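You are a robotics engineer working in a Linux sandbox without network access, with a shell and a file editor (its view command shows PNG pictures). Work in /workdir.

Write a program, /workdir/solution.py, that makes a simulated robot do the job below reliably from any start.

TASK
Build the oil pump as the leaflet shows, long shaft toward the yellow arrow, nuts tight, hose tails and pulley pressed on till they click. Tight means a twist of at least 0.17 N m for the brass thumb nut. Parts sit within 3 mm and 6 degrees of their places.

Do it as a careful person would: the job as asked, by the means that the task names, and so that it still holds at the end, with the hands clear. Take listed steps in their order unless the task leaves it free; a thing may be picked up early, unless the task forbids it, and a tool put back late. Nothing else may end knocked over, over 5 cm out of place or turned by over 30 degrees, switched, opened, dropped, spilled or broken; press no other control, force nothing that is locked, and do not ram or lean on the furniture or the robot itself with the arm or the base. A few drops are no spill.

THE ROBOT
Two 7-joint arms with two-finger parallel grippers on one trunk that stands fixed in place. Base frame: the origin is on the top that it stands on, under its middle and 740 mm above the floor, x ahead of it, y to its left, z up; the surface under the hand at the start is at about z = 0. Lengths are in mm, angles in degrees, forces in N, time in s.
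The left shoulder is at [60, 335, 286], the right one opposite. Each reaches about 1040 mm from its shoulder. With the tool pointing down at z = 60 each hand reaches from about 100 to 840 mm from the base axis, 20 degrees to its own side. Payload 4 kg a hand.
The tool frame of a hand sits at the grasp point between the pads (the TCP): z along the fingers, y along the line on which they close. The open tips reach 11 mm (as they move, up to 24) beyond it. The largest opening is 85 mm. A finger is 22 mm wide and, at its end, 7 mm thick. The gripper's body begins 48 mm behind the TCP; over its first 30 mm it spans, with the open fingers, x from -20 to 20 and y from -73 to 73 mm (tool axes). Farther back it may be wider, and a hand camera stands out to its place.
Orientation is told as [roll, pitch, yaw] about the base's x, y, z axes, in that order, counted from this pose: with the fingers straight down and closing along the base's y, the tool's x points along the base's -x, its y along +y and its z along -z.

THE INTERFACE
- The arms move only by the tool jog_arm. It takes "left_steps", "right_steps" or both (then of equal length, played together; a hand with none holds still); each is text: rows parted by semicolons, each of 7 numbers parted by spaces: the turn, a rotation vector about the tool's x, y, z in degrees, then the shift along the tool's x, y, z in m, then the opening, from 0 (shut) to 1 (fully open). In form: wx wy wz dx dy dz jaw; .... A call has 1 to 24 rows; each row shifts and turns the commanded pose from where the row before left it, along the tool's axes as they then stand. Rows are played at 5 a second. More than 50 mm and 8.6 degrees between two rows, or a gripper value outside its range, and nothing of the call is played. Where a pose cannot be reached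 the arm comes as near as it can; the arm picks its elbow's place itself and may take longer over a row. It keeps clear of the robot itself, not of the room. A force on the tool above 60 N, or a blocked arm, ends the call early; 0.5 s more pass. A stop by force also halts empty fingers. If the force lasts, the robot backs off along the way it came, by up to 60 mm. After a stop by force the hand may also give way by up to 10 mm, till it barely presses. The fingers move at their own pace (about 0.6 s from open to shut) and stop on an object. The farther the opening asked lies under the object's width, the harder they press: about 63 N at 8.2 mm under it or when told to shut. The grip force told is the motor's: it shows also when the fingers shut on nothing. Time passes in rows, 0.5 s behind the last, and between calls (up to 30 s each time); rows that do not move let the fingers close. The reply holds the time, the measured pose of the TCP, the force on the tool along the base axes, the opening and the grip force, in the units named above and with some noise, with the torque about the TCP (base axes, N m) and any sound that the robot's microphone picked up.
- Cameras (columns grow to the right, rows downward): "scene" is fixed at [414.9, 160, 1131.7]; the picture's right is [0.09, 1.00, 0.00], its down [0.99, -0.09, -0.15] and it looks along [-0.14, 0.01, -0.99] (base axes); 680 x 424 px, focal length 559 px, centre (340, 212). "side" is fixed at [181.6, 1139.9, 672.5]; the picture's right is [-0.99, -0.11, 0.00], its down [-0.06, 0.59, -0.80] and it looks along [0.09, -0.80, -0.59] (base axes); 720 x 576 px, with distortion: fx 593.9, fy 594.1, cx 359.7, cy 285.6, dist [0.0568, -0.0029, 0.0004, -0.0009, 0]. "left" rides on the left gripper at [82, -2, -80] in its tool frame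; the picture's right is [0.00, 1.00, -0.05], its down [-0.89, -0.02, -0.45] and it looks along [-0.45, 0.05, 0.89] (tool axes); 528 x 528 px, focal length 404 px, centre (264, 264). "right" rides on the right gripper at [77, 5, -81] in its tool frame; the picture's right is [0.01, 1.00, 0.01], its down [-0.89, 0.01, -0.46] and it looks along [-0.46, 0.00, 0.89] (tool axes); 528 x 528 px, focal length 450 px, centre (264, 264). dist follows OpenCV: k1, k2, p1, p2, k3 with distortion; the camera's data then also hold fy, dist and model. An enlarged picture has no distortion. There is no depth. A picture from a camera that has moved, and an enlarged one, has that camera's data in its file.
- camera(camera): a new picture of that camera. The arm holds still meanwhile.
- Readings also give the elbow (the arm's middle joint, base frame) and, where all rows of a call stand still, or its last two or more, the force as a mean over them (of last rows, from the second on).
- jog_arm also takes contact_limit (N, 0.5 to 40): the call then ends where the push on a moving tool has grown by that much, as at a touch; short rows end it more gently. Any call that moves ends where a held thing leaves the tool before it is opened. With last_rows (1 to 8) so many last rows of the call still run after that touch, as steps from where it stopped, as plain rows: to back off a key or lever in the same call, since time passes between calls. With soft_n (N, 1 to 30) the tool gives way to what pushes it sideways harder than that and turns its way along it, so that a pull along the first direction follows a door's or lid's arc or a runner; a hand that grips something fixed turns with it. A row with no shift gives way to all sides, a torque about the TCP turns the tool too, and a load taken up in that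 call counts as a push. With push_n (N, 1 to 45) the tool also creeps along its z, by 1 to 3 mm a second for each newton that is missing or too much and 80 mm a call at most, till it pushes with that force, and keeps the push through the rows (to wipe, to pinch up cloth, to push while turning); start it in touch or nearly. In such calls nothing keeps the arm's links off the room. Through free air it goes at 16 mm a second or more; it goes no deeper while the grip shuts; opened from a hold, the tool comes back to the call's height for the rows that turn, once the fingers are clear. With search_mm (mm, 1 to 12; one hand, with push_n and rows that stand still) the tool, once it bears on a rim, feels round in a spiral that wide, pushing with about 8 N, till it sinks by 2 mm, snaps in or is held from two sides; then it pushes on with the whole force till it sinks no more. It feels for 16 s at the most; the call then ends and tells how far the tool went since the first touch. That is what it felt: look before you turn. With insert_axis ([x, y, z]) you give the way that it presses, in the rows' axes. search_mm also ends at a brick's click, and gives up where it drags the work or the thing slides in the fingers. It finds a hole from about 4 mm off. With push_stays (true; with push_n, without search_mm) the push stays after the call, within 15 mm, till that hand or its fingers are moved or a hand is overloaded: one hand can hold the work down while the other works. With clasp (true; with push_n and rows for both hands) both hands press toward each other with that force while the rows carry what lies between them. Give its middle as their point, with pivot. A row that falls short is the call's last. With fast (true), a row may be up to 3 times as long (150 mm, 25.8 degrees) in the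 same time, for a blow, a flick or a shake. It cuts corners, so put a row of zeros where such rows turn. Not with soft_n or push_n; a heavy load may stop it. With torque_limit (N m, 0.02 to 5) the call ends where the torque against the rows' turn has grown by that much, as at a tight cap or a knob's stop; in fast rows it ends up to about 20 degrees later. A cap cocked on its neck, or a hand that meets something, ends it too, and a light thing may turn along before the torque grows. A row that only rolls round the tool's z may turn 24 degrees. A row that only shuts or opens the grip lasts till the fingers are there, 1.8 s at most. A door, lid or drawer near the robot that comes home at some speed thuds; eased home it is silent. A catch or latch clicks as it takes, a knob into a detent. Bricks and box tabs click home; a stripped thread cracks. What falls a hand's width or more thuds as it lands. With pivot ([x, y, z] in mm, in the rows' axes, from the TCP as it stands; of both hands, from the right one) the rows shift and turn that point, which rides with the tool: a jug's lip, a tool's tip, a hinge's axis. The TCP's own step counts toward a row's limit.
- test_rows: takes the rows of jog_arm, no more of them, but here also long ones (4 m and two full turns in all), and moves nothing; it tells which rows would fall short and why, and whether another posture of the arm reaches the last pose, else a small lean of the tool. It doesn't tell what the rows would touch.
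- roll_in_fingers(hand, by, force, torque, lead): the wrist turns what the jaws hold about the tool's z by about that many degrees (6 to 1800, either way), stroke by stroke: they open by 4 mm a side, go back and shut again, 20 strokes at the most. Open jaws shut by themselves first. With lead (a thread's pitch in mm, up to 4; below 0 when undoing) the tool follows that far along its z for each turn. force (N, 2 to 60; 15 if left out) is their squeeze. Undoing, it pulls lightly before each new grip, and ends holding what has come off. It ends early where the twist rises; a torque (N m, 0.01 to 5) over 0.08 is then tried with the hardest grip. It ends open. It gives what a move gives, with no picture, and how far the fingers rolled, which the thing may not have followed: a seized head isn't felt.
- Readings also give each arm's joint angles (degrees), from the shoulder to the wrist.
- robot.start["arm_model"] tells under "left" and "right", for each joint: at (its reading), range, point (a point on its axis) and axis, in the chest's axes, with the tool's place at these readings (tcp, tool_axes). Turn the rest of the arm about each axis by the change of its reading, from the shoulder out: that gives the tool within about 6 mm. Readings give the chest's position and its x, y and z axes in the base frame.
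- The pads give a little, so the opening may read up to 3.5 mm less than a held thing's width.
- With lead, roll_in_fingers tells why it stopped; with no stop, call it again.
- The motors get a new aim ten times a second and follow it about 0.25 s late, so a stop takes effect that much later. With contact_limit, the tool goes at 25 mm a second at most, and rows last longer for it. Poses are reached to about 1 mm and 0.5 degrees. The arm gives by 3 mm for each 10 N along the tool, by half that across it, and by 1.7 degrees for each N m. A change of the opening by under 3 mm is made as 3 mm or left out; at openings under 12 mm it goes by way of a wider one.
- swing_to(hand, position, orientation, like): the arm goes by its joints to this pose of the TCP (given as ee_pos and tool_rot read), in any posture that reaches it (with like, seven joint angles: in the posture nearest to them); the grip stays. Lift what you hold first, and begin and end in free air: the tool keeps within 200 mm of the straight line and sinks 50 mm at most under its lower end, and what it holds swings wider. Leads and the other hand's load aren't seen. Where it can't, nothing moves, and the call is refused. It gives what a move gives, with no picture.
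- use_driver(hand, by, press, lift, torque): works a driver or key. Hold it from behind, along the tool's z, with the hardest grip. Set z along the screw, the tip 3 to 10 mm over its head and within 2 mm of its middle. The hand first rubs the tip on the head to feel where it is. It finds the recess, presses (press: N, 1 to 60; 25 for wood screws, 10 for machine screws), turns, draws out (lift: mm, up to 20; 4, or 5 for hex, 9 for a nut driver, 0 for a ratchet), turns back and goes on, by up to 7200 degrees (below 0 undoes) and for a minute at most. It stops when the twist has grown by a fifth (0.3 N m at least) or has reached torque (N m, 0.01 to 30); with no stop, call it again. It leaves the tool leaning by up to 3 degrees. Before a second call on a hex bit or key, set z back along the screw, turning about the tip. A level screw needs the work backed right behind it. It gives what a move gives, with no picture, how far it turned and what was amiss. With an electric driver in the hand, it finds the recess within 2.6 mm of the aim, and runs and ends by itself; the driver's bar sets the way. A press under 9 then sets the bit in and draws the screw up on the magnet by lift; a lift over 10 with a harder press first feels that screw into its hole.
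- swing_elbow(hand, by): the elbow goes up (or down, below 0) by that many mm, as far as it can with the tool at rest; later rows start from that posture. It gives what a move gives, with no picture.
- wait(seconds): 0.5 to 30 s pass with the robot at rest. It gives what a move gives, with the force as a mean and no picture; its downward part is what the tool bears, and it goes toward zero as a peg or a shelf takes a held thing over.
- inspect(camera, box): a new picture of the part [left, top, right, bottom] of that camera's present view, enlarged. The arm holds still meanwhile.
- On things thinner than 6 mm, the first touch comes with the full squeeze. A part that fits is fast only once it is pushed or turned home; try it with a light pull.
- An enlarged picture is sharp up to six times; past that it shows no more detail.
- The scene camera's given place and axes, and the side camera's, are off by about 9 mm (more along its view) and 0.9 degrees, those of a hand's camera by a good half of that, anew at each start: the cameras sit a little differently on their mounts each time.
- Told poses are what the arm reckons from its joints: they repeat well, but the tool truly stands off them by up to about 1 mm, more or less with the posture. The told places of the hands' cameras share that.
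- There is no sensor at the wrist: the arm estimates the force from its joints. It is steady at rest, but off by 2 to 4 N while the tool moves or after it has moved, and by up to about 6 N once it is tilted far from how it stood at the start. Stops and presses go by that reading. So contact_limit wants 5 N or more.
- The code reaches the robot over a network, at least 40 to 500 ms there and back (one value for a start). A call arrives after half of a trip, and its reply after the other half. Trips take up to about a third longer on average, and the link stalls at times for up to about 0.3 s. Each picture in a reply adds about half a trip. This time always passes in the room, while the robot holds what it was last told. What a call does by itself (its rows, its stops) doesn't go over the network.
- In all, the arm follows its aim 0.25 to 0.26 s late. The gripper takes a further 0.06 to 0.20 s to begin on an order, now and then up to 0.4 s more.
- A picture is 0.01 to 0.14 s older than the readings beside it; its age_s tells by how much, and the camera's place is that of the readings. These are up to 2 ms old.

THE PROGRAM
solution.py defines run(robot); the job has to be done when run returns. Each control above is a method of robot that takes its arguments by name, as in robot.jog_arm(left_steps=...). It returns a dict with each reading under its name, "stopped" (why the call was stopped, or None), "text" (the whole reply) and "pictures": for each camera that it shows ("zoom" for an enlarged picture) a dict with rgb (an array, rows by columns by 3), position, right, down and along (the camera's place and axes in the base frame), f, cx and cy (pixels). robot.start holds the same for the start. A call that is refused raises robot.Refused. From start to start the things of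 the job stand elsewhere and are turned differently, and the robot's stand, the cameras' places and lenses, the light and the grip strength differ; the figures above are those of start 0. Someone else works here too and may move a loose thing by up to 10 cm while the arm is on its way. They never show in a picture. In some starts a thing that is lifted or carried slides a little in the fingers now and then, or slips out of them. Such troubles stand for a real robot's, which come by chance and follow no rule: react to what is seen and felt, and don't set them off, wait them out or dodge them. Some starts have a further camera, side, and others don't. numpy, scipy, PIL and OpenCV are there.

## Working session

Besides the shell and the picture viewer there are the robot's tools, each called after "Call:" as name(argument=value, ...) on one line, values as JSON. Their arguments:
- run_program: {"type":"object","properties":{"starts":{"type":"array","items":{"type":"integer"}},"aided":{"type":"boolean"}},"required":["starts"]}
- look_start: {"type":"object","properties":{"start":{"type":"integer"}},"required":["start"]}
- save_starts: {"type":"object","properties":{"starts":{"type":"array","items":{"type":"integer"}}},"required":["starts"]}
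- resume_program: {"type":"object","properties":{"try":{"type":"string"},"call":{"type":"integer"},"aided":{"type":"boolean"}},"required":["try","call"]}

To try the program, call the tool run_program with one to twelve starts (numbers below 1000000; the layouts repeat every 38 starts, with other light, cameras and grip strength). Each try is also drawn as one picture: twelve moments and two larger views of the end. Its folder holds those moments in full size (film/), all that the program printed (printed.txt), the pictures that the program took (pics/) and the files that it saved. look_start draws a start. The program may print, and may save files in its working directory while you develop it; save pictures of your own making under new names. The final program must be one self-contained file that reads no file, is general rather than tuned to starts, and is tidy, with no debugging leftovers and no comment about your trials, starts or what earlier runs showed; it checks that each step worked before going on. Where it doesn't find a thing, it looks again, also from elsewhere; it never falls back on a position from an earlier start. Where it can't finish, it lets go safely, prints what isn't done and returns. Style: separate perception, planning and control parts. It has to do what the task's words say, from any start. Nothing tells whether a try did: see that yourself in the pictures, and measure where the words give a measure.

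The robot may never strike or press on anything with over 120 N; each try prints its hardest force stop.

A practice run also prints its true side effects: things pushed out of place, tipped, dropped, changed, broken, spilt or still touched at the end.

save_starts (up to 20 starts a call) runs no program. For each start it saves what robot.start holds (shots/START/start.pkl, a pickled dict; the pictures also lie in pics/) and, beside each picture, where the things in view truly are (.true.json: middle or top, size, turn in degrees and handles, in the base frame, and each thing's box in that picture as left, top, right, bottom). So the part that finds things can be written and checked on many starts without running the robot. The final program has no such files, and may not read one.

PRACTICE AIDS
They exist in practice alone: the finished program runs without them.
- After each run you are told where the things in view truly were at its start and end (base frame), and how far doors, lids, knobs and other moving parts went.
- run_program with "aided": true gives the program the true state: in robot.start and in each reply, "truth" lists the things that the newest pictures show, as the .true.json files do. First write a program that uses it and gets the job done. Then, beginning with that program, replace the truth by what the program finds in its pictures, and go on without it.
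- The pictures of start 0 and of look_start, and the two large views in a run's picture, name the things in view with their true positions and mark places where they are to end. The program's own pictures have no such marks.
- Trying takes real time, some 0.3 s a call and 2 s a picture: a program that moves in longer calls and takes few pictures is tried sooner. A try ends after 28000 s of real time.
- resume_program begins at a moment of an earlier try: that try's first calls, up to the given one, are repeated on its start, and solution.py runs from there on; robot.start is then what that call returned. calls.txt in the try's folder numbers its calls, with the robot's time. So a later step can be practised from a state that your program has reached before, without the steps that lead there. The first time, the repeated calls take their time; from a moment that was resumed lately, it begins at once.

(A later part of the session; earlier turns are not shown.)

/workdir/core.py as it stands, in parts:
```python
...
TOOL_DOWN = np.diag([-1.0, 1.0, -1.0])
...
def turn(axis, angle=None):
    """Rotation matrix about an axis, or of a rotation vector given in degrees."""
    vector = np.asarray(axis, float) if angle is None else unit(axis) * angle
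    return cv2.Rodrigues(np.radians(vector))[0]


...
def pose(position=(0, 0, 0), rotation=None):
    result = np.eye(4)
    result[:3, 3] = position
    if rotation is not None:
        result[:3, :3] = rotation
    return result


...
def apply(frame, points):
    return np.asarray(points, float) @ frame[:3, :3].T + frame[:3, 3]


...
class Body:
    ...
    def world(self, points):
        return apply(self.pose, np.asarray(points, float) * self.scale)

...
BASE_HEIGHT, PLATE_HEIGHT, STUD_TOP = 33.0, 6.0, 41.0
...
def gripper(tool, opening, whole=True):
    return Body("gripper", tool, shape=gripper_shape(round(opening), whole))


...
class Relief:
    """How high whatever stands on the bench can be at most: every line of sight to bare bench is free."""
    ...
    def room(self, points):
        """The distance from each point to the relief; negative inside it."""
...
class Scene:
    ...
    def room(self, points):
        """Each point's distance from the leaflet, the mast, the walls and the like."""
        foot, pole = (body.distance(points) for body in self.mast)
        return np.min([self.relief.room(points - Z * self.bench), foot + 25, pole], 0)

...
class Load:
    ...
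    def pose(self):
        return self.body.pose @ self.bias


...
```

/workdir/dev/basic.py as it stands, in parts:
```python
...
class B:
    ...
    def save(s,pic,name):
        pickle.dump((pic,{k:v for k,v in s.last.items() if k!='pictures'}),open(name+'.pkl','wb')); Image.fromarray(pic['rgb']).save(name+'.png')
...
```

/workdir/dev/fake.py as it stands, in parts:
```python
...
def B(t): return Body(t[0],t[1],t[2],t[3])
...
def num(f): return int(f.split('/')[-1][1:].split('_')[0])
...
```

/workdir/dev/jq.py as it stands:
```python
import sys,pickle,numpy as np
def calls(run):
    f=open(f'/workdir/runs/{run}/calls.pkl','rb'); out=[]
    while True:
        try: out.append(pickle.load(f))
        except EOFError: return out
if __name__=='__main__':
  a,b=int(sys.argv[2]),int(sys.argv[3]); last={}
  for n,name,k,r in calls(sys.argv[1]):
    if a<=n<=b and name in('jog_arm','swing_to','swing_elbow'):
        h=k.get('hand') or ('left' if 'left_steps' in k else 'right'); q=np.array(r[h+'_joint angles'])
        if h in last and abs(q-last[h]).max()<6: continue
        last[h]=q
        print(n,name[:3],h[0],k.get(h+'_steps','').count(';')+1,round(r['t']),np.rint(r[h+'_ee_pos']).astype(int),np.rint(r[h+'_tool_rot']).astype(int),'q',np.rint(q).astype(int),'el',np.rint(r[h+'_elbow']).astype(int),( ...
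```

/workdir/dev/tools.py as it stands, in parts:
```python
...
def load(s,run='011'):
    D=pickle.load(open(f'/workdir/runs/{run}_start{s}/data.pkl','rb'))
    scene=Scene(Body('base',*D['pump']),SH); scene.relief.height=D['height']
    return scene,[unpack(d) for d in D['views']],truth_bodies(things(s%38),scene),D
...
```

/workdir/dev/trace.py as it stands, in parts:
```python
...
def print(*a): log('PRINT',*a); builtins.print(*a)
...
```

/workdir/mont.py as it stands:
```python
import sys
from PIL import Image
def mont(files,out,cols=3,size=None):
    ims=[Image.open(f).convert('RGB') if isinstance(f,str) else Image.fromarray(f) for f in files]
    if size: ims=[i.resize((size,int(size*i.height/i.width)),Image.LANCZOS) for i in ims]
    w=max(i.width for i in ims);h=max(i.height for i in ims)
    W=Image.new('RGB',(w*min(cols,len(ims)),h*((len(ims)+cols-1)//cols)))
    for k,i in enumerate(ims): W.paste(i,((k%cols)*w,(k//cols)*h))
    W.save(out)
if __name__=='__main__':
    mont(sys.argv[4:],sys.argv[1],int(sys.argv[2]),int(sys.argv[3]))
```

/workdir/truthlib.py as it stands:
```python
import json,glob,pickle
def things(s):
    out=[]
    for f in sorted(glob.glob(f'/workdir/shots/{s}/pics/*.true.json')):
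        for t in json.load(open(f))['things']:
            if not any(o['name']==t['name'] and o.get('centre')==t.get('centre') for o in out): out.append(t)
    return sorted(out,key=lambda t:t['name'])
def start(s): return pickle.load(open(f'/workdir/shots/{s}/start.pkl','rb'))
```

```bash
cd /workdir; cat dev/log.py dev/trace.py | head -150; cat dev/audit.py; ls runs | tr '\n' ' ' | tail -c 1800
```

```text
import pickle,time,builtins,os,traceback
from PIL import Image
np.set_printoptions(suppress=True,precision=2,linewidth=200)
_calls=open('calls.pkl','wb'); _log=open('log.txt','w'); _t0=time.time(); _n=[0]
def log(*a): builtins.print('%.0f #%d'%(time.time()-_t0,_n[0]),*[round(float(x),3) if isinstance(x,(float,np.floating)) else x for x in a],file=_log,flush=True)
def snap(tag,v,bodies=(),others=()):
    im=v.rgb.copy()
    for b,col in zip(bodies,itertools.cycle([(255,0,0),(0,90,255),(255,0,255),(0,255,255)])):
        rows=visible_edges(b,v,[o for o in list(others)+list(bodies) if o is not b])
        for u in v.project(b.world(rows[:,:3])): cv2.circle(im,(int(round(u[0]*16)),int(round(u[1]*16))),18,col,-1,cv2.LINE_AA,4)
    Image.fromarray(im).save('d%03d_%s.jpg'%(_n[0],tag.replace(' ','')),quality=88)
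class Spy:
    def __init__(s,r): s.r=r; s.start=r.start; s.Refused=r.Refused; s.truth={}; s.last=None
    def __getattr__(s,name):
        f=getattr(s.r,name)
        def g(**k):
            _n[0]+=1
            try: r=f(**k)
            except Exception as e: log('REFUSED',name,str(e)[:300]); raise
            s.last=r; pickle.dump((_n[0],name,k,{a:b for a,b in r.items() if a not in('pictures','truth')}),_calls); _calls.flush()
            if name not in('camera','inspect','wait'):
                h=k.get('hand') or ('left' if 'left_steps' in k else 'right')
                rest=[l for l in r['text'].split('\n') if l and 'joints allow' not in l and not l.startswith(('left_','right_','t:','chest')) and l not in (r['stopped'] or '')]
                if h+'_ee_pos' in r: log('  ',name[:4],h[0],k.get(h+'_steps','').count(';')+1,{a:b for a,b in k.items() if 'steps' not in a and a not in('hand','insert_axis')} or '','t',r['t'],r[h+'_ee_pos'],r[h+'_tool_rot'],'F',r[h+'_force'],'M',r[h+'_moment'],'o',r[h+'_opening'],r[h+'_finger_force'],'q3',r[h+'_joint angles'][2],(r['stopped'] or '').replace('the force on the tool changed by as much as was asked; the commanded pose now lies on the rows\' line, as far along as the tool got','TOUCH').replace('; the commanded pose is now the measured one',' =M'),' | '.join(rest)[:400])
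                else: log(name,r['text'][:300])
            return r
        return g
def pack(v): return dict(rgb=cv2.imencode('.png',v.rgb)[1],f=v.f,centre=v.centre,told=v.told,pose=v.pose,usable=np.packbits(v.usable))
def pb(b): return (b.kind,b.pose,b.scale,b.score)
def keep(tag,v,**k): pickle.dump(dict(view=pack(v),**k),open('k%03d_%s.pkl'%(_n[0],tag.replace(' ','')),'wb'))
JOB=[None]
def hook(owner,name,before=None,after=None):
    g=owner if isinstance(owner,dict) else None; f=g[name] if g else getattr(owner,name)
    def w(*a,**k):
        t=time.time()
        try: before and before(*a,**k)
        except Exception: log('HOOK',traceback.format_exc())
        r=f(*a,**k)
        try: after and after(r,*a,**k)
        except Exception: log('HOOK',traceback.format_exc())
        return r
    if g: g[name]=w
    else: setattr(owner,name,w)
G=globals()
def rel(a,b): d=inverse(a)@b; return d[:3,3],turn_vector(d[:3,:3])
def st(): s=JOB[0].scene; return dict(pump=pb(s.pump),loose=[pb(b) for b in s.loose],fitted=dict(s.fitted),upset=set(s.upset))
def _rec(r,b,v,o): log('recognise',b.kind,'->',r.kind,r.middle-b.middle,'ang',gap(r.pose,b.pose)[1],'tilt',angle_between(r.axis,Z),'score',r.score); snap(b.kind+'_loose',v,[r],o); keep('loose',v,b=pb(b),r=pb(r),**st())
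hook(G,'recognise',after=_rec)
_deep=[0]
def _held(r,b,v,o,tool,slid=False):
    if slid: _deep[0]=0
    if _deep[0]: return
    log('held',slid,(r.middle-b.middle)@tool[:3,:3],turn_vector(r.pose[:3,:3]@b.pose[:3,:3].T)@tool[:3,:3],'score',r.score); snap(b.kind+'_held',v,[r],o); keep('held',v,b=pb(b),r=pb(r),tool=tool,**st())
hook(G,'measure_held',after=_held)
hook(G,'measure_carried',before=lambda *a:_deep.__setitem__(0,1),after=lambda *a:_held(*a,True))
hook(G,'measure_askew',after=lambda r,b,v,o:(log('askew',*rel(b.pose,r.pose),'score',r.score),snap('askew',v,[r],o)))
def _pump(r,p,v,o): log('pump',p.local(r.pose[:3,3]),'score',r.score); snap('pump',v,[r],o)
hook(G,'measure_pump',after=_pump)
def _seat(r,b,v,o): log('seated',b.kind,*rel(b.pose,r.pose),'score',r.score); snap(b.kind+'_seat',v,[r],o); keep('seat',v,b=pb(b),r=pb(r),**st())
hook(G,'measure_seated',after=_seat)
hook(Finder,'update',before=lambda f:keep('watch',f.view,height=f.scene.relief.height.astype(np.int16),**st()),after=lambda r,f:(log('found',[(b.kind[:2],*b.middle[:2].round().astype(int).tolist()) for b in f.scene.loose]),snap('watch',f.view,f.scene.loose)))
hook(Workcell,'calibrate',after=lambda r,c,a,s:log('calibrated',a.hand,c.scene.pump.pose[:3,3],heading(c.scene.pump.pose[:,0]),c.scene.pump.scale,c.scene.pump.score))
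def _fit(j,kind,place):
    log('=====',kind,place)
    arms={h:{k:v for k,v in vars(a).items() if k not in('robot','kinematics','lens','load')} for h,a in j.arms.items()}
    pickle.dump(dict(arms=arms,last=j.last_used.hand,height=j.scene.relief.height.astype(np.int16),bench=j.scene.relief.bench,n=_n[0],**st()),open('s%03d_%s.pkl'%(_n[0],kind.replace(' ','')),'wb'))
hook(Assembly,'fit',before=_fit)
hook(Handling,'choose',after=lambda r,j,k,p:log('chosen',r[1].arm.hand,'cost',r[1].cost,'direct',r[1].direct,'open',r[1].opening,'width',r[1].width,'tilt',angle_between(r[1].tool[:3,2],-Z),r[0].middle))
hook(Assembly,'lower_in',after=lambda r,j,a,*_:log('lowered',r,j.scene.pump.local(a.held().pose[:3,3])))
hook(Assembly,'press_on',after=lambda r,*_:log('felt rise',r))
hook(Handling,'drag_free',before=lambda *_:log('DRAG'))
hook(Handling,'put_down',before=lambda *_:log('put down'))
def print(*a): log('PRINT',*a); builtins.print(*a)
def run(robot):
    try:
        pickle.dump(robot.start,open('start.pkl','wb'))
        robot=Spy(robot); job=JOB[0]=Assembly(robot)
        try: job.build(); print('The oil pump is built.')
        except (Setback,robot.Refused) as e: print('Stopped:',e,len(job.unfinished()))
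        job.clear_hands()
    except Exception: log(traceback.format_exc()); builtins.print('CRASH')
from jq import *
import re
for run in sys.argv[1:]:
    C=calls(run); odd=[]; nuts=[]; cur=''; q3=0; Fm=0; snaps=0
    L=open(f'/workdir/runs/{run}/log.txt').read()
    marks={int(a):b for a,b in re.findall(r'#(\d+) ===== (\w+)',L)}
    for n,name,k,r in C:
        if n-1 in marks and cur: nuts.append(cur); cur=''
        if name not in('jog_arm','swing_to'): continue
        h=k.get('hand') or ('left' if 'left_steps' in k else 'right'); s=r['stopped'] or ''
        F=np.linalg.norm(r[h+'_force']); M=np.linalg.norm(r[h+'_moment']); Fm=max(Fm,F); q3=max(q3,abs(r[h+'_joint angles'][2])); snaps+='snap' in r['text'].partition('heard:')[2]
        R=np.array([[float(x) for x in w.split()] for w in k[h+'_steps'].split(';')]) if name=='jog_arm' else np.ones((9,7))
        if 'torque_limit' in k:
            slow=abs(R[0,2])<2.1; cur+=('T%.2f'%k['torque_limit'] if s else 'x') if slow else 's' if s else '.'
        elif s and 'as was asked' not in s: odd.append((n,s[:70]))
        if 'out of reach' in r['text']: odd.append((n,r['text'].split('out of reach')[1][35:130].split('\n')[0]))
        if np.abs(R[:,3:6]).sum()>0.03 and 'contact_limit' not in k and len(R)!=24 and (F>7.5 or M>1.0): odd.append((n,'F%.0f M%.1f'%(F,M)))
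        for w in ('crack','lean','block'):
            if w in r['text']: odd.append((n,w))
    print(run,'calls',n,'Fmax %.0f q3 %.0f snaps %d'%(Fm,q3,snaps),'nuts',nuts)
    print('   odd',odd)
    print('  ',' | '.join(re.sub(r'\s+',' ',x) for x in re.findall(r'#\d+ (?:REFUSED.{0,40}|lowered False.*|PRINT Try.*|PRINT Stop.*|HOOK|put down)',L)).replace('PRINT Trying again: the ',''))
    print('   felt',re.findall(r'felt rise (-?\d+\.?\d?)',L),'low',[(int(a),b,float(c)) for a,b,c in re.findall(r'#(\d+) (held True|seated|recognise|pump).*score (.*)',L) if float(c)<.42])
003_start0 004_start0 005_start0 006_start24 006_start3 006_start34 007_start0 008_start0 009_start0 009_start10 010_start18 010_start36 011_start10 011_start11 011_start13 011_start18 011_start19 011_start2 011_start24 011_start25 011_start3 011_start34 011_start36 011_start5 012_start10 013_start10 014_start0 014_start1 014_start10 014_start4 015_start1 015_start7 016_start0 016_start13 017_start1 017_start13 017_start24 017_start4 018_start24 018_start34 018_start36 018_start4 019_start11 019_start18 019_start19 019_start2 019_start25 019_start3 019_start31 019_start5 020_start44 020_start46 020_start47 020_start50 024_start52 024_start53 024_start54 024_start55 024_start58 024_start59 024_start60 024_start61 024_start64 024_start65 024_start66 024_start75 025_start1028 025_start1031 025_start1037 025_start1050 025_start1055 025_start1056 025_start1057 025_start1058 025_start1059 025_start1060 025_start1061 025_start1062 026_start82 026_start85 026_start88 026_start91 026_start96 026_start99 027_start1141 027_start1143 027_start1144 027_start1146 027_start1147 027_start1148 027_start1149 027_start1150 027_start1152 027_start1153 027_start1158 027_start1159 028_start1141 029_start1178 029_start1181 029_start1184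 029_start1185 029_start1186 029_start1187 029_start1190 029_start1191 029_start1194 029_start1203 030_start1194 031_start1255 031_start1256 031_start1259 031_start1265 031_start1270 031_start1272 031_start1278 031_start1285 031_start1288 031_start1290 032_start1524 032_start1530 032_start1534 032_start1535 032_start1537 032_start1539 032_start1540 032_start1541 032_start1542 032_start1543 033_start1541 034_start1541 035_start2040 035_start2041 035_start2042 035_start2043 035_start2044 035_start2045 035_start2046 035_start2047 035_start2048 035_start2049 
```

```bash
cd /workdir/dev; export OMP_NUM_THREADS=1; cat > p4.py <<'E'
# how near the exact hand came to the relief in logged runs
from fake import *
def calls(run):
    out=[]
    with open(f'/workdir/runs/{run}/calls.pkl','rb') as f:
        while True:
            try: out.append(pickle.load(f))
            except Exception: return out
def tool(r,h): return pose(r[h+'_ee_pos'],Rotation.from_euler('xyz',r[h+'_tool_rot'],degrees=True).as_matrix()@TOOL_DOWN)
if __name__=='__main__':
  for d in sorted(sum([glob.glob(f'/workdir/runs/{a}_*') for a in sys.argv[1:]],[])):
    run=d.split('/')[-1]; S=sorted(glob.glob(d+'/s[0-9]*.pkl'),key=num)
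    if not S: continue
    rel={}; eps=[]; last={}
    for n,name,k,r in calls(run):
        if name not in('jog_arm','swing_to'): continue
        h=k.get('hand') or ('left' if 'left_steps' in k else 'right'); T=[tool(r,h)]
        if name=='jog_arm' and h in last and not r['stopped']:
            t=last[h]
            for w in k[h+'_steps'].split(';'):
                x=np.array(w.split(),float); t=t@pose(x[3:6]*1000,turn(x[:3])); T.append(t)
        last[h]=T[0]
        f=[f for f in S if num(f)<=n]
        if not f: continue
        if f[-1] not in rel:
            s=pickle.load(open(f[-1],'rb')); key=s['height'].tobytes()
            if key not in rel: rel[key]=Relief(np.zeros(3)); rel[key].height=s['height'].astype(float)
            rel[f[-1]]=(rel[key],B(s['pump']).world((0,0,-BASE_HEIGHT))[2])
        R,z=rel[f[-1]]; P=gripper(pose(),r[h+'_opening']).shape.surface; P=P[P[:,2]<-10]
        m,t=min(((R.room(apply(t,P)-Z*z).min(),t) for t in T),key=rating)
        if m<25:
            if eps and n-eps[-1][1]<8: e=eps[-1]; e[1]=n
            else: e=[n,n,99,None,f[-1].split('_')[-1][:4]]; eps.append(e)
            if m<e[2]: e[2]=round(float(m)); e[3]=t[:3,3].round().astype(int).tolist()
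    print(run,eps,flush=True)
E
time python3 p4.py 024 025 027 029 031 032
```

```text
024_start52 [[121, 128, 10, [274, -438, 164], 'dowe'], [210, 210, 20, [422, 135, 181], 'long'], [236, 236, 14, [347, -337, 204], 'shor'], [483, 496, 14, [391, 40, 138], 'nut.'], [558, 558, 10, [402, 107, 143], 'hose'], [589, 596, 20, [403, -367, 143], 'hose'], [611, 641, 10, [432, 91, 18], 'hose']]
024_start53 [[69, 75, 10, [457, 120, 187], 'bush'], [191, 198, 10, [395, -96, 147], 'long'], [214, 214, 10, [411, -27, 207], 'shor'], [319, 319, 22, [372, 27, 147], 'nut.'], [571, 571, 20, [402, 14, 167], 'hose'], [589, 594, 10, [433, -254, 25], 'hose']]
024_start54 [[180, 185, -10, [90, 122, 20], 'case'], [203, 207, -10, [91, 123, 21], 'case'], [263, 263, 14, [353, -5, 203], 'cove'], [563, 563, 10, [330, 86, 141], 'nut.']]
024_start55 [[379, 379, 10, [351, -612, 401], 'long'], [474, 474, 20, [641, 110, 352], 'long'], [554, 561, -20, [236, -636, 393], 'long'], [578, 579, -10, [600, -571, 382], 'long'], [656, 657, 10, [690, -225, 372], 'long'], [673, 673, 10, [609, -551, 381], 'long'], [681, 689, 14, [-67, -128, 371], 'long'], [751, 751, 20, [625, 156, 382], 'long'], [759, 766, 10, [150, -600, 379], 'long'], [782, 782, 10, [152, 620, 344], 'long'], [850, 850, -10, [156, -591, 366], 'long'], [867, 868, 10, [260, -621, 382], 'long'], [876, 884, 10, [-113, 575, 358], 'long'], [915, 921, -10, [547, 475, 54], 'long'], [956, 963, 10, [403, 260, 145], 'cove'], [1283, 1289, 10, [415, -32, 16], 'hose']]
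024_start58 [[97, 105, 20, [401, -217, 188], 'bush'], [257, 257, 22, [373, -273, 147], 'long'], [382, 382, 20, [412, -278, 123], 'nut.'], [390, 390, 10, [401, -203, 150], 'nut.'], [637, 640, 14, [482, 139, 24], 'hose']]
024_start59 [[79, 82, 20, [432, -167, 28], 'bush'], [188, 195, 10, [461, 176, 153], 'case'], [207, 212, 10, [404, -57, 79], 'long'], [222, 222, 20, [407, -80, 154], 'shor'], [479, 479, 22, [480, 264, 152], 'nut.'], [543, 543, 22, [477, 284, 188], 'hose'], [622, 629, -10, [431, -90, 202], 'pull']]
024_start60 [[73, 75, 10, [451, -30, 176], 'bush'], [173, 173, 22, [427, 154, 221], 'dowe'], [359, 359, 20, [430, 85, 220], 'dowe'], [369, 380, -10, [469, 514, 189], 'dowe'], [393, 400, 10, [249, 549, 348], 'dowe'], [441, 448, 20, [430, -130, 135], 'dowe'], [496, 496, -10, [262, 546, 341], 'dowe'], [846, 854, -28, [474, -15, 38], 'nut.'], [952, 958, 10, [464, -237, 28], 'hose']]
024_start61 [[329, 329, 22, [429, -13, 208], 'nut.'], [481, 488, 14, [476, 331, 149], 'nut.']]
024_start64 [[183, 183, 20, [390, 298, 142], 'case'], [204, 207, 10, [415, 106, 52], 'long'], [218, 218, 20, [378, -43, 141], 'shor'], [236, 243, -10, [522, 336, 112], 'cove'], [415, 415, 20, [380, -28, 142], 'nut.'], [517, 517, 20, [363, 257, 140], 'nut.'], [615, 622, -10, [419, -56, 91], 'hose']]
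024_start65 [[242, 243, 22, [449, 195, 20], 'case']]
024_start66 [[242, 242, -14, [391, 78, 149], 'cove'], [387, 394, -10, [379, -240, 145], 'nut.'], [541, 542, 20, [480, 216, 35], 'hose'], [571, 578, 10, [420, -191, 22], 'hose'], [595, 614, 20, [480, 216, 36], 'hose']]
024_start75 [[77, 77, 20, [320, -91, 127], 'bush'], [100, 104, 20, [351, -43, 126], 'bush'], [269, 269, 10, [342, 6, 200], 'cove'], [371, 377, 10, [450, 591, 58], 'nut.'], [426, 426, 20, [313, -45, 146], 'nut.'], [496, 496, 24, [485, -228, 148], 'nut.'], [590, 590, 10, [318, -135, 148], 'nut.'], [627, 627, 14, [361, -140, 185], 'nut.'], [709, 711, 24, [394, -199, 24], 'hose'], [719, 722, 20, [388, -189, 23], 'hose'], [757, 777, 14, [308, 45, 96], 'hose']]
025_start1028 [[67, 74, 10, [412, 10, 111], 'bush'], [187, 187, -10, [389, -36, 210], 'case'], [257, 264, -10, [424, 362, 77], 'cove'], [281, 281, -20, [447, -252, 199], 'nut.'], [352, 352, 10, [376, 17, 222], 'nut.'], [515, 515, 17, [404, 188, 216], 'nut.'], [642, 642, 22, [380, -230, 143], 'hose'], [651, 651, 20, [453, -196, 169], 'hose'], [664, 689, 14, [363, 204, 70], 'hose']]
025_start1031 [[223, 230, 14, [676, -284, 146], 'shor'], [240, 240, 10, [408, -70, 149], 'cove'], [602, 603, -32, [368, 62, 148], 'hose'], [623, 623, 22, [290, 331, 370], 'hose']]
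025_start1037 [[69, 71, 10, [401, -140, 214], 'bush'], [199, 202, 20, [313, 227, 20], 'case'], [266, 273, 10, [6, 154, 110], 'cove'], [549, 549, 20, [477, -248, 142], 'nut.'], [611, 618, -10, [552, -325, 41], 'hose'], [680, 680, 17, [439, -217, 142], 'hose'], [703, 713, 20, [261, -22, 90], 'hose']]
025_start1050 [[208, 214, 22, [532, -315, 45], 'long'], [497, 497, 20, [303, 469, 192], 'nut.'], [626, 628, 17, [478, -270, 34], 'hose'], [647, 654, 10, [409, 34, 16], 'pull']]
025_start1055 [[100, 108, -22, [159, -330, 92], 'bush'], [280, 280, 14, [391, 96, 151], 'nut.'], [346, 346, 22, [394, 36, 233], 'nut.'], [583, 583, 20, [413, -137, 148], 'hose'], [641, 641, 20, [413, 109, 149], 'hose'], [675, 682, 10, [391, -264, 151], 'pull']]
025_start1056 [[88, 88, 10, [414, 169, 123], 'bush'], [125, 126, 20, [210, -590, 370], 'dowe'], [197, 197, 20, [446, 129, 139], 'dowe'], [222, 222, 14, [453, 178, 233], 'dowe'], [326, 326, 20, [374, 70, 184], 'cove'], [486, 493, 10, [595, -309, 114], 'nut.'], [627, 633, 10, [447, -235, 141], 'hose'], [653, 661, -10, [435, 82, 75], 'hose'], [672, 678, 10, [478, 239, 60], 'hose'], [693, 719, 10, [468, 213, 15], 'hose']]
025_start1057 [[204, 204, 14, [406, -120, 223], 'dowe'], [364, 372, 20, [385, -332, 186], 'nut.'], [643, 654, -28, [429, -278, 94], 'hose']]
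025_start1058 [[238, 238, 10, [395, -220, 177], 'shor'], [453, 459, 22, [446, -206, 295], 'nut.'], [588, 591, 17, [480, -387, 49], 'hose'], [612, 612, 14, [387, -139, 151], 'pull']]
025_start1059 [[240, 240, 22, [382, 70, 207], 'shor'], [260, 260, -10, [421, 89, 151], 'cove'], [281, 281, 10, [402, -22, 215], 'nut.'], [485, 493, -28, [474, 53, 101], 'nut.'], [623, 623, 20, [614, -499, 331], 'hose'], [690, 697, 10, [377, -690, 392], 'hose'], [705, 712, 10, [268, 463, 386], 'hose'], [720, 728, 10, [664, -520, 373], 'hose'], [772, 779, 10, [517, -165, 257], 'hose']]
025_start1060 [[70, 77, 10, [698, 151, 24], 'bush'], [224, 231, 10, [428, 112, 144], 'long'], [260, 267, -36, [279, -225, 90], 'cove'], [497, 506, -20, [278, 192, 116], 'nut.'], [571, 574, 22, [669, -98, 91], 'hose'], [599, 606, 10, [549, 134, 109], 'hose'], [642, 649, 10, [629, 149, 15], 'pull']]
025_start1061 [[71, 71, 22, [454, 111, 27], 'bush'], [238, 242, 10, [460, 331, 26], 'cove'], [493, 500, 14, [441, -380, 118], 'nut.'], [624, 631, 10, [432, -367, 46], 'hose'], [654, 661, -10, [495, -147, 43], 'pull']]
025_start1062 [[185, 185, 22, [121, 139, 187], 'case'], [265, 265, -10, [431, 42, 166], 'nut.'], [492, 492, 22, [462, 126, 147], 'nut.']]
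027_start1141 [[153, 153, -10, [425, 33, 217], 'dowe'], [230, 230, 20, [415, -121, 173], 'shor'], [270, 278, -10, [411, -67, 210], 'nut.'], [440, 440, 22, [443, -100, 282], 'nut.'], [596, 613, 22, [482, -317, 186], 'hose'], [628, 636, -20, [461, -75, 66], 'hose']]
027_start1144 [[82, 96, 10, [376, -256, 121], 'bush'], [113, 117, 20, [443, -46, 32], 'bush'], [251, 255, 10, [579, 235, 30], 'cove'], [272, 276, 10, [427, -64, 222], 'nut.'], [351, 351, 22, [418, 62, 151], 'nut.'], [594, 626, 10, [485, 220, 58], 'hose']]
027_start1150 [[210, 210, 22, [300, 229, 75], 'case'], [277, 277, 14, [340, 330, 141], 'nut.'], [285, 285, -10, [371, 297, 146], 'nut.'], [366, 376, -10, [383, 337, 148], 'nut.'], [421, 428, 22, [366, 331, 115], 'nut.'], [497, 497, 20, [409, 137, 261], 'nut.']]
027_start1158 [[248, 251, 17, [661, -181, 51], 'long'], [539, 542, 10, [56, -115, 25], 'nut.'], [659, 663, 14, [695, 61, 18], 'hose']]
027_start1159 [[375, 375, -10, [430, -172, 148], 'nut.'], [507, 529, -10, [465, -302, 116], 'nut.'], [647, 669, 10, [457, -426, 106], 'hose']]
029_start1178 [[84, 92, 10, [464, 260, 189], 'bush'], [248, 255, 10, [460, 196, 147], 'shor'], [564, 564, 10, [424, 268, 150], 'hose'], [595, 602, 10, [378, 219, 151], 'pull']]
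029_start1181 [[142, 149, 10, [426, -145, 142], 'bush'], [209, 214, 10, [218, -180, 44], 'dowe'], [273, 276, 14, [414, 554, 21], 'case'], [339, 347, -10, [419, 250, 113], 'cove'], [560, 560, -10, [427, 229, 147], 'nut.'], [725, 725, 14, [417, 265, 147], 'nut.'], [860, 860, 20, [500, -414, 267], 'hose'], [870, 870, 10, [460, -93, 165], 'hose'], [886, 886, 20, [324, 120, 165], 'pull']]
029_start1184 [[266, 266, 10, [439, -99, 209], 'nut.'], [387, 394, -28, [305, 562, 93], 'nut.'], [551, 559, 20, [40, -152, 194], 'hose'], [602, 606, 14, [455, -70, 129], 'pull']]
029_start1185 [[103, 106, 10, [430, -88, 44], 'bush'], [668, 668, 10, [435, 190, 140], 'nut.'], [772, 779, -10, [416, 53, 143], 'hose'], [830, 830, 20, [361, 133, 139], 'pull']]
029_start1186 [[100, 101, 20, [459, 4, 23], 'bush'], [172, 172, 22, [407, -100, 223], 'case'], [257, 262, -10, [489, 250, 22], 'cove'], [358, 358, 20, [214, 540, 375], 'nut.'], [500, 508, -30, [471, -221, 181], 'nut.'], [576, 579, -20, [439, -189, 114], 'hose'], [588, 595, -10, [404, -50, 108], 'hose'], [608, 616, 14, [499, 284, 46], 'hose'], [633, 647, 10, [563, -402, 17], 'hose'], [672, 679, 10, [402, -158, 106], 'pull']]
029_start1187 [[148, 151, 17, [462, -291, 25], 'bush'], [299, 300, 20, [6, -192, 383], 'long'], [310, 310, -14, [132, 524, 381], 'long'], [354, 358, 10, [474, -161, 50], 'shor'], [464, 464, 24, [477, 81, 140], 'nut.']]
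029_start1190 [[144, 149, -10, [483, -109, 29], 'bush'], [283, 284, 20, [101, -160, 48], 'shor'], [443, 447, 10, [551, 281, 24], 'nut.'], [499, 506, -17, [520, 206, 29], 'nut.']]
029_start1191 [[112, 115, 20, [489, -388, 32], 'bush'], [129, 129, 22, [435, -121, 237], 'bush'], [281, 285, -10, [445, 15, 31], 'cove'], [295, 302, 10, [422, -160, 87], 'nut.'], [611, 611, 22, [427, -131, 171], 'hose']]
029_start1194 [[100, 100, 24, [341, 135, 252], 'bush'], [124, 132, -10, [575, -628, 177], 'bush'], [175, 181, 20, [260, -31, 76], 'bush'], [286, 286, 20, [358, 25, 184], 'shor'], [308, 308, 14, [355, -120, 223], 'cove'], [338, 338, 20, [379, 194, 141], 'nut.'], [467, 467, 22, [337, -27, 219], 'nut.'], [558, 558, 20, [368, 190, 141], 'nut.'], [669, 669, -10, [403, 173, 217], 'hose'], [681, 684, 24, [502, 257, 19], 'hose']]
029_start1203 [[121, 128, 20, [260, -211, 151], 'dowe'], [209, 216, 10, [406, -60, 148], 'long'], [229, 232, 14, [347, 67, 56], 'shor'], [330, 335, 20, [381, 177, 30], 'nut.'], [475, 475, 22, [436, 225, 148], 'nut.'], [542, 558, -10, [514, -374, 49], 'hose'], [583, 597, -10, [80, -74, 116], 'hose']]
031_start1255 [[78, 78, 22, [417, 0, 228], 'bush'], [165, 165, 10, [416, -10, 203], 'dowe'], [199, 199, 24, [531, 256, 120], 'case'], [249, 252, 14, [186, 491, 28], 'cove'], [267, 267, 10, [412, -67, 210], 'nut.'], [579, 587, -14, [460, -105, 93], 'hose'], [624, 627, 14, [509, 310, 35], 'hose']]
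031_start1256 [[544, 551, 10, [522, -356, 22], 'nut.'], [631, 631, 14, [314, -152, 141], 'hose'], [672, 678, -10, [246, 560, 339], 'hose'], [690, 699, -10, [235, 577, 338], 'hose'], [723, 723, -10, [278, 549, 331], 'hose'], [744, 744, 24, [392, -136, 90], 'hose'], [753, 768, -10, [407, 64, 187], 'hose']]
031_start1259 [[89, 89, 10, [420, -362, 131], 'bush'], [135, 135, 22, [597, -324, 151], 'dowe'], [164, 164, 14, [567, -309, 149], 'dowe'], [499, 509, 22, [341, -50, 32], 'nut.'], [518, 567, 10, [452, -300, 96], 'nut.'], [575, 578, 10, [676, -302, 97], 'hose'], [591, 591, -10, [634, -303, 211], 'hose'], [647, 654, 10, [636, -235, 20], 'pull']]
031_start1265 [[590, 607, 14, [507, -222, 48], 'hose']]
031_start1270 [[79, 82, 22, [363, -55, 183], 'bush'], [259, 259, 20, [370, -47, 204], 'cove'], [506, 506, 20, [292, 406, 239], 'nut.'], [614, 614, 10, [308, 50, 160], 'hose'], [663, 675, 22, [300, -30, 102], 'hose'], [684, 684, 10, [345, -123, 136], 'pull']]
031_start1272 [[175, 175, 20, [495, -361, 370], 'dowe'], [189, 196, -60, [320, -479, 370], 'dowe'], [205, 212, -60, [260, -444, 370], 'dowe'], [270, 270, 10, [468, -411, 328], 'long']]
031_start1278 [[361, 361, 10, [504, 297, 223], 'nut.'], [677, 677, 22, [451, 264, 143], 'hose'], [728, 735, 10, [485, -250, 51], 'hose'], [755, 761, 10, [424, -144, 212], 'pull']]
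031_start1285 [[80, 80, 22, [427, -152, 186], 'bush'], [250, 250, -14, [393, -209, 195], 'shor'], [329, 329, 22, [351, -565, 217], 'nut.'], [402, 410, 20, [384, -333, 186], 'nut.'], [657, 665, 14, [380, -567, 24], 'hose'], [723, 730, -20, [426, -279, 24], 'hose']]
031_start1288 [[70, 75, 10, [698, 149, 24], 'bush'], [224, 231, 22, [427, 111, 145], 'long'], [267, 271, 20, [440, -331, 370], 'cove'], [285, 288, 20, [283, 137, 26], 'nut.'], [357, 357, 20, [361, -330, 370], 'nut.'], [490, 495, -14, [286, 192, 31], 'nut.'], [584, 593, 10, [526, 134, 108], 'hose'], [611, 634, 20, [528, 35, 90], 'hose']]
031_start1290 [[70, 70, 24, [419, 59, 237], 'bush'], [121, 127, 22, [384, -229, 34], 'bush'], [283, 290, 10, [445, 250, 119], 'cove'], [302, 308, -14, [422, 0, 178], 'nut.'], [516, 529, -10, [391, -171, 35], 'nut.'], [605, 605, 20, [449, -47, 25], 'hose'], [667, 667, 10, [338, 9, 147], 'pull']]
032_start1524 [[97, 104, 10, [442, -45, 122], 'bush'], [154, 158, 20, [262, -298, 50], 'dowe'], [222, 226, 22, [305, -99, 74], 'long'], [235, 242, 10, [204, -302, 107], 'shor'], [277, 277, 14, [434, -108, 233], 'nut.'], [564, 569, 10, [416, -326, 26], 'hose'], [579, 586, 20, [437, 84, 190], 'hose'], [605, 612, 10, [144, -130, 81], 'hose'], [653, 653, 22, [418, -138, 192], 'pull'], [661, 675, -14, [470, -85, 24], 'pull']]
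032_start1530 [[73, 80, 10, [377, 270, 113], 'bush'], [192, 192, 20, [378, 438, 124], 'case'], [218, 218, 14, [344, 371, 271], 'shor'], [253, 253, -20, [353, 384, 141], 'nut.'], [261, 261, 14, [413, 12, 222], 'nut.'], [345, 345, 10, [400, 469, 146], 'nut.'], [630, 637, 10, [412, 17, 155], 'pull']]
032_start1534 [[260, 260, 22, [347, -337, 203], 'shor'], [275, 282, -10, [391, -72, 78], 'cove'], [627, 627, 20, [416, -25, 183], 'hose'], [648, 652, 14, [488, 171, 31], 'hose'], [670, 678, 14, [406, -301, 15], 'pull']]
032_start1535 [[78, 78, 22, [427, 76, 29], 'bush'], [551, 567, 10, [346, 76, 167], 'hose'], [584, 591, -10, [432, -253, 26], 'hose'], [613, 618, 24, [342, 24, 94], 'hose']]
032_start1537 [[151, 158, -10, [135, -60, 105], 'bush'], [199, 206, 10, [258, -258, 132], 'dowe'], [219, 219, 22, [257, -43, 71], 'dowe'], [579, 579, 22, [461, 393, 221], 'hose'], [589, 592, 17, [432, 427, 74], 'hose'], [620, 626, 17, [416, -43, 20], 'hose']]
032_start1539 [[78, 81, 22, [372, 127, 24], 'bush'], [184, 185, 24, [184, 168, 23], 'case'], [474, 482, 10, [464, -309, 26], 'nut.'], [642, 645, 20, [457, -426, 17], 'pull']]
032_start1540 [[122, 133, 10, [188, -605, 382], 'bush'], [411, 411, 20, [409, -206, 149], 'nut.']]
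032_start1541 [[68, 75, 17, [425, -159, 131], 'bush'], [167, 174, 20, [465, 203, 115], 'case'], [186, 193, 14, [410, -69, 157], 'long'], [211, 211, 10, [407, -70, 154], 'shor'], [391, 391, 24, [223, 10, 147], 'nut.'], [483, 520, 24, [280, 57, 96], 'nut.'], [555, 555, 20, [452, 96, 168], 'hose'], [615, 615, -10, [498, -218, 147], 'hose'], [632, 632, 20, [417, -16, 170], 'hose'], [648, 649, 20, [437, -63, 191], 'pull']]
032_start1542 [[126, 133, 10, [448, -96, 121], 'bush'], [147, 147, 14, [433, -62, 231], 'bush'], [289, 289, 20, [423, 99, 236], 'shor'], [306, 306, -10, [428, 191, 150], 'cove'], [554, 562, -20, [473, -13, 190], 'nut.'], [662, 677, -10, [405, 12, 172], 'hose']]
032_start1543 [[94, 101, 22, [304, -230, 119], 'bush'], [190, 199, 20, [373, 99, 158], 'case'], [213, 213, 14, [371, 116, 128], 'case'], [223, 223, 20, [396, 91, 236], 'long'], [264, 269, -10, [289, 424, 31], 'cove'], [549, 549, 20, [358, -225, 98], 'hose'], [577, 577, -10, [408, 232, 148], 'hose'], [618, 618, 22, [432, -230, 143], 'pull']]
real	0m31.964s
user	0m28.561s
sys	0m1.887s
```

```bash
cd /workdir; cat truthlib.py; ls shots/2044 shots/2044/pics; python3 - <<'E'
import json,glob
for f in glob.glob('/workdir/shots/2044/pics/*scene.true.json'):
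    j=json.load(open(f)); 
    for t in (j if isinstance(j,list) else j.get('things',j)): print(t)
E
```

```text
import json,glob,pickle
def things(s):
    out=[]
    for f in sorted(glob.glob(f'/workdir/shots/{s}/pics/*.true.json')):
        for t in json.load(open(f))['things']:
            if not any(o['name']==t['name'] and o.get('centre')==t.get('centre') for o in out): out.append(t)
    return sorted(out,key=lambda t:t['name'])
def start(s): return pickle.load(open(f'/workdir/shots/{s}/start.pkl','rb'))
shots/2044:
pics
start.pkl

shots/2044/pics:
000_left.json
000_left.png
000_left.true.json
000_right.json
000_right.png
000_right.true.json
000_scene.json
000_scene.png
000_scene.true.json
000_side.json
000_side.png
000_side.true.json
{'name': 'gear case', 'centre': [63.0, 154.0, 1.0], 'size': [118.0, 87.0, 20.0], 'yaw': 56.0, 'tilt': 0, 'foot_top_z': [-9.0, 11.0], 'handles': [[48.0, 191.0, 1.0]], 'box': [255, 229, 292, 278]}
{'name': 'pump cover', 'centre': [378.0, 227.0, 4.0], 'size': [118.0, 87.0, 25.0], 'yaw': -72.0, 'tilt': 0, 'foot_top_z': [-9.0, 16.0], 'box': [324, 136, 375, 183]}
{'name': 'long shaft gear', 'centre': [238.0, 20.0, 33.0], 'size': [42.0, 40.0, 84.0], 'yaw': 84.0, 'tilt': 0, 'foot_top_z': [-9.0, 75.0], 'box': [351, 241, 368, 258]}
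{'name': 'short shaft gear', 'centre': [209.0, -105.0, 13.0], 'size': [42.0, 40.0, 45.0], 'yaw': 21.0, 'tilt': 0, 'foot_top_z': [-9.0, 36.0], 'box': [374, 287, 391, 304]}
{'name': 'bronze bush', 'centre': [349.0, 345.0, -2.0], 'size': [19.0, 19.0, 13.0], 'yaw': 39.0, 'tilt': 0, 'foot_top_z': [-9.0, 4.0], 'box': [311, 130, 318, 138]}
{'name': 'dowel pin', 'centre': [328.0, -290.0, 17.0], 'size': [10.0, 10.0, 41.0], 'yaw': 14.0, 'tilt': 0, 'foot_top_z': [-3.0, 38.0]}
{'name': 'bronze bush', 'centre': [449.0, 342.0, -2.0], 'size': [19.0, 19.0, 13.0], 'yaw': 152.0, 'tilt': 0, 'foot_top_z': [-9.0, 4.0], 'box': [339, 109, 346, 118]}
{'name': 'dowel pin', 'centre': [322.0, -333.0, 17.0], 'size': [10.0, 10.0, 41.0], 'yaw': 67.0, 'tilt': 0, 'foot_top_z': [-3.0, 38.0]}
{'name': 'hose tail', 'centre': [444.0, 65.0, -1.0], 'size': [16.0, 19.0, 41.0], 'yaw': 101.0, 'tilt': 96, 'foot_top_z': [-11.0, 9.0], 'box': [400, 183, 414, 195]}
{'name': 'hose tail', 'centre': [455.0, -258.0, -1.0], 'size': [16.0, 19.0, 41.0], 'yaw': -69.0, 'tilt': 96, 'foot_top_z': [-11.0, 9.0], 'box': [486, 275, 502, 287]}
{'name': 'brass thumb nut', 'centre': [201.0, 396.0, 1.0], 'size': [24.0, 24.0, 20.0], 'yaw': 163.0, 'tilt': 0, 'foot_top_z': [-9.0, 11.0], 'box': [254, 147, 264, 156]}
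{'name': 'brass thumb nut', 'centre': [594.0, -304.0, 1.0], 'size': [24.0, 24.0, 20.0], 'yaw': 112.0, 'tilt': 0, 'foot_top_z': [-9.0, 11.0], 'box': [540, 255, 550, 265]}
{'name': 'brass thumb nut', 'centre': [255.0, 175.0, 1.0], 'size': [24.0, 24.0, 20.0], 'yaw': -13.0, 'tilt': 0, 'foot_top_z': [-9.0, 11.0], 'box': [322, 196, 331, 206]}
{'name': 'brass thumb nut', 'centre': [225.0, 69.0, 1.0], 'size': [24.0, 24.0, 20.0], 'yaw': -165.0, 'tilt': 0, 'foot_top_z': [-9.0, 11.0], 'box': [338, 234, 348, 244]}
{'name': 'belt pulley', 'centre': [424.0, -56.0, -1.0], 'size': [47.0, 47.0, 16.0], 'yaw': -84.0, 'tilt': 0, 'foot_top_z': [-9.0, 7.0], 'box': [422, 219, 441, 238]}
{'name': 'oil pump leaflet', 'centre': [593.0, -42.0, 119.0], 'size': [406.0, 186.0, 256.0], 'yaw': -92.0, 'tilt': 0, 'foot_top_z': [-9.0, 247.0], 'box': [401, 71, 577, 267]}
```

```bash
cd /workdir; cat m.py; python3 - <<'E'
from PIL import Image
import glob
fs=sorted(glob.glob('shots/2044/pics/*.png')); print(fs)
ims=[Image.open(f).convert('RGB') for f in fs]
W=Image.new('RGB',(1440,1160))
for i,im in enumerate(ims): W.paste(im,((i%2)*720,(i//2)*580))
W.save('v/a.png')
E
```

```text
import sys,glob
from mont import mont
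from PIL import Image
import numpy as np
fs=[f for a in sys.argv[3:] for f in sorted(glob.glob('runs/'+a))]
print(fs if len(fs)<5 else len(fs))
mont([np.array(Image.open(f).convert('RGB')) for f in fs],'v/a.png',int(sys.argv[1]),int(sys.argv[2]))
['shots/2044/pics/000_left.png', 'shots/2044/pics/000_right.png', 'shots/2044/pics/000_scene.png', 'shots/2044/pics/000_side.png']
```

View /workdir/v/a.png

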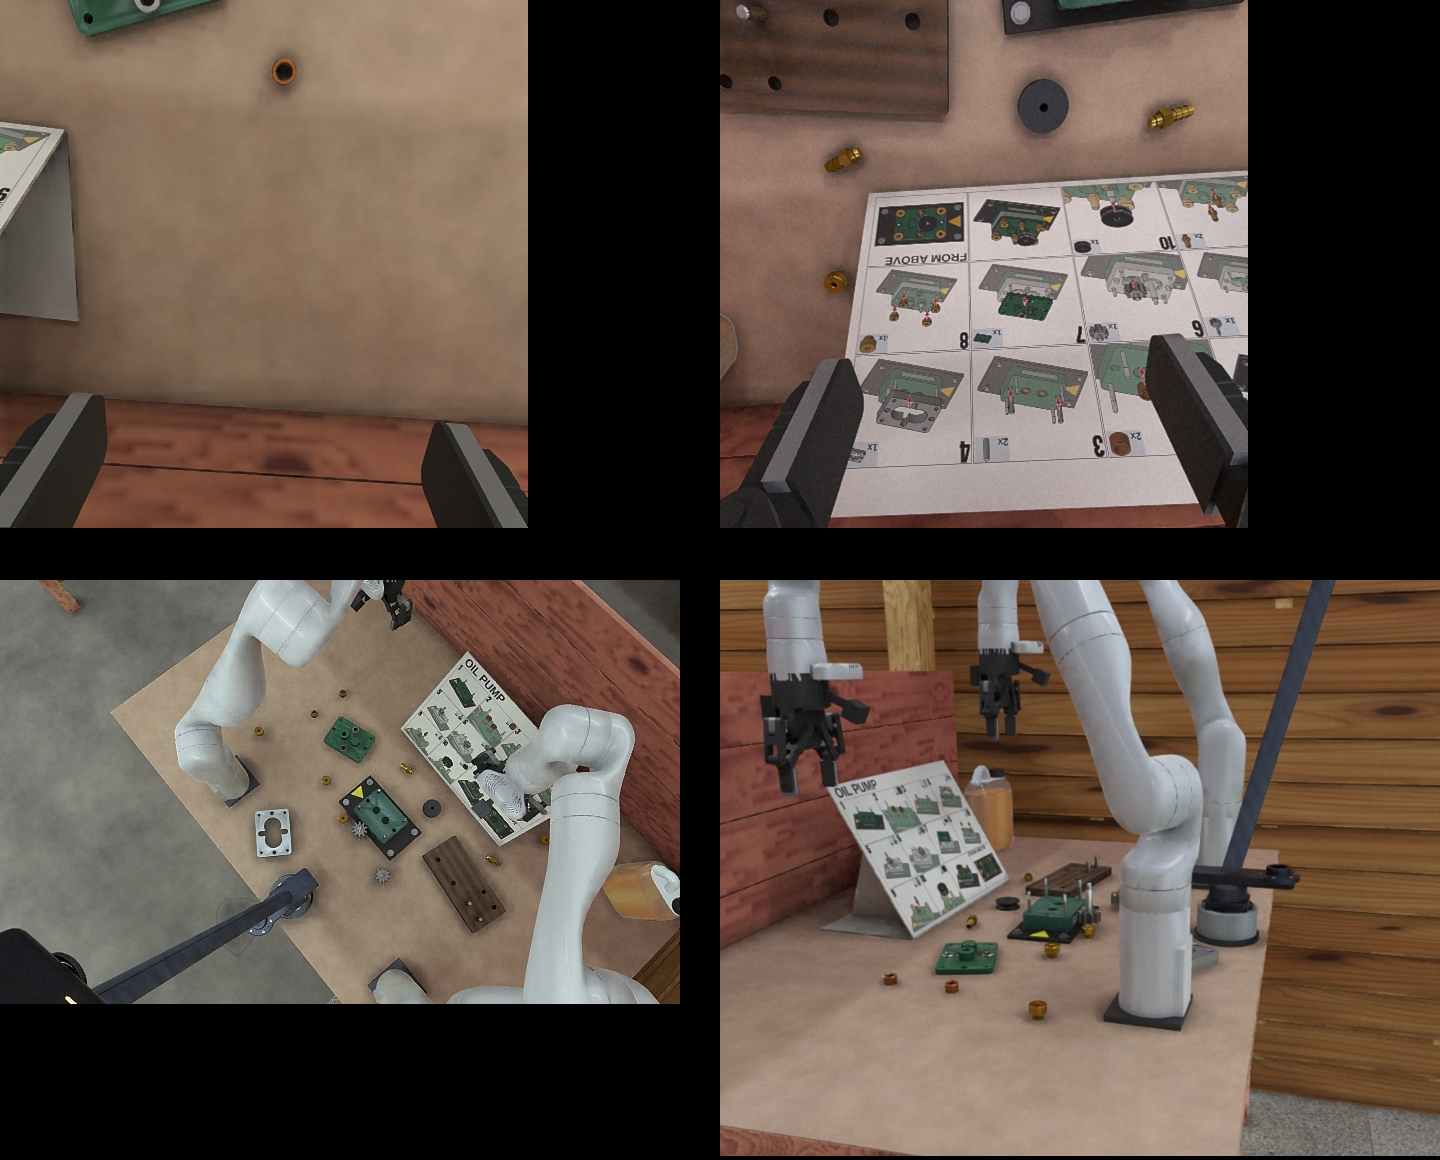

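Call:
save_starts(starts=[1524,1530,1534,1535,1537,1539,1540,1541,1542,1543,1255,1256,1259,1265,1270,1272,1278,1285,1288,1290])

```text
shots/1524: start.pkl, pics/000_scene.true.json, pics/000_right.true.json, pics/000_left.true.json, pics/000_side.true.json
shots/1530: start.pkl, pics/000_scene.true.json, pics/000_right.true.json, pics/000_left.true.json, pics/000_side.true.json
shots/1534: start.pkl, pics/000_scene.true.json, pics/000_right.true.json, pics/000_left.true.json, pics/000_side.true.json
shots/1535: start.pkl, pics/000_scene.true.json, pics/000_right.true.json, pics/000_left.true.json, pics/000_side.true.json
shots/1537: start.pkl, pics/000_scene.true.json, pics/000_right.true.json, pics/000_left.true.json, pics/000_side.true.json
shots/1539: start.pkl, pics/000_scene.true.json, pics/000_right.true.json, pics/000_left.true.json, pics/000_side.true.json
shots/1540: start.pkl, pics/000_scene.true.json, pics/000_right.true.json, pics/000_left.true.json, pics/000_side.true.json
shots/1541: start.pkl, pics/000_scene.true.json, pics/000_right.true.json, pics/000_left.true.json, pics/000_side.true.json
shots/1542: start.pkl, pics/000_scene.true.json, pics/000_right.true.json, pics/000_left.true.json, pics/000_side.true.json
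shots/1543: start.pkl, pics/000_scene.true.json, pics/000_right.true.json, pics/000_left.true.json, pics/000_side.true.json
shots/1255: start.pkl, pics/000_scene.true.json, pics/000_right.true.json, pics/000_left.true.json, pics/000_side.true.json
shots/1256: start.pkl, pics/000_scene.true.json, pics/000_right.true.json, pics/000_left.true.json, pics/000_side.true.json
shots/1259: start.pkl, pics/000_scene.true.json, pics/000_right.true.json, pics/000_left.true.json, pics/000_side.true.json
shots/1265: start.pkl, pics/000_scene.true.json, pics/000_right.true.json, pics/000_left.true.json, pics/000_side.true.json
shots/1270: start.pkl, pics/000_scene.true.json, pics/000_right.true.json, pics/000_left.true.json, pics/000_side.true.json
shots/1272: start.pkl, pics/000_scene.true.json, pics/000_right.true.json, pics/000_left.true.json, pics/000_side.true.json
shots/1278: start.pkl, pics/000_scene.true.json, pics/000_right.true.json, pics/000_left.true.json, pics/000_side.true.json
shots/1285: start.pkl, pics/000_scene.true.json, pics/000_right.true.json, pics/000_left.true.json, pics/000_side.true.json
shots/1288: start.pkl, pics/000_scene.true.json, pics/000_right.true.json, pics/000_left.true.json, pics/000_side.true.json
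shots/1290: start.pkl, pics/000_scene.true.json, pics/000_right.true.json, pics/000_left.true.json, pics/000_side.true.json
```

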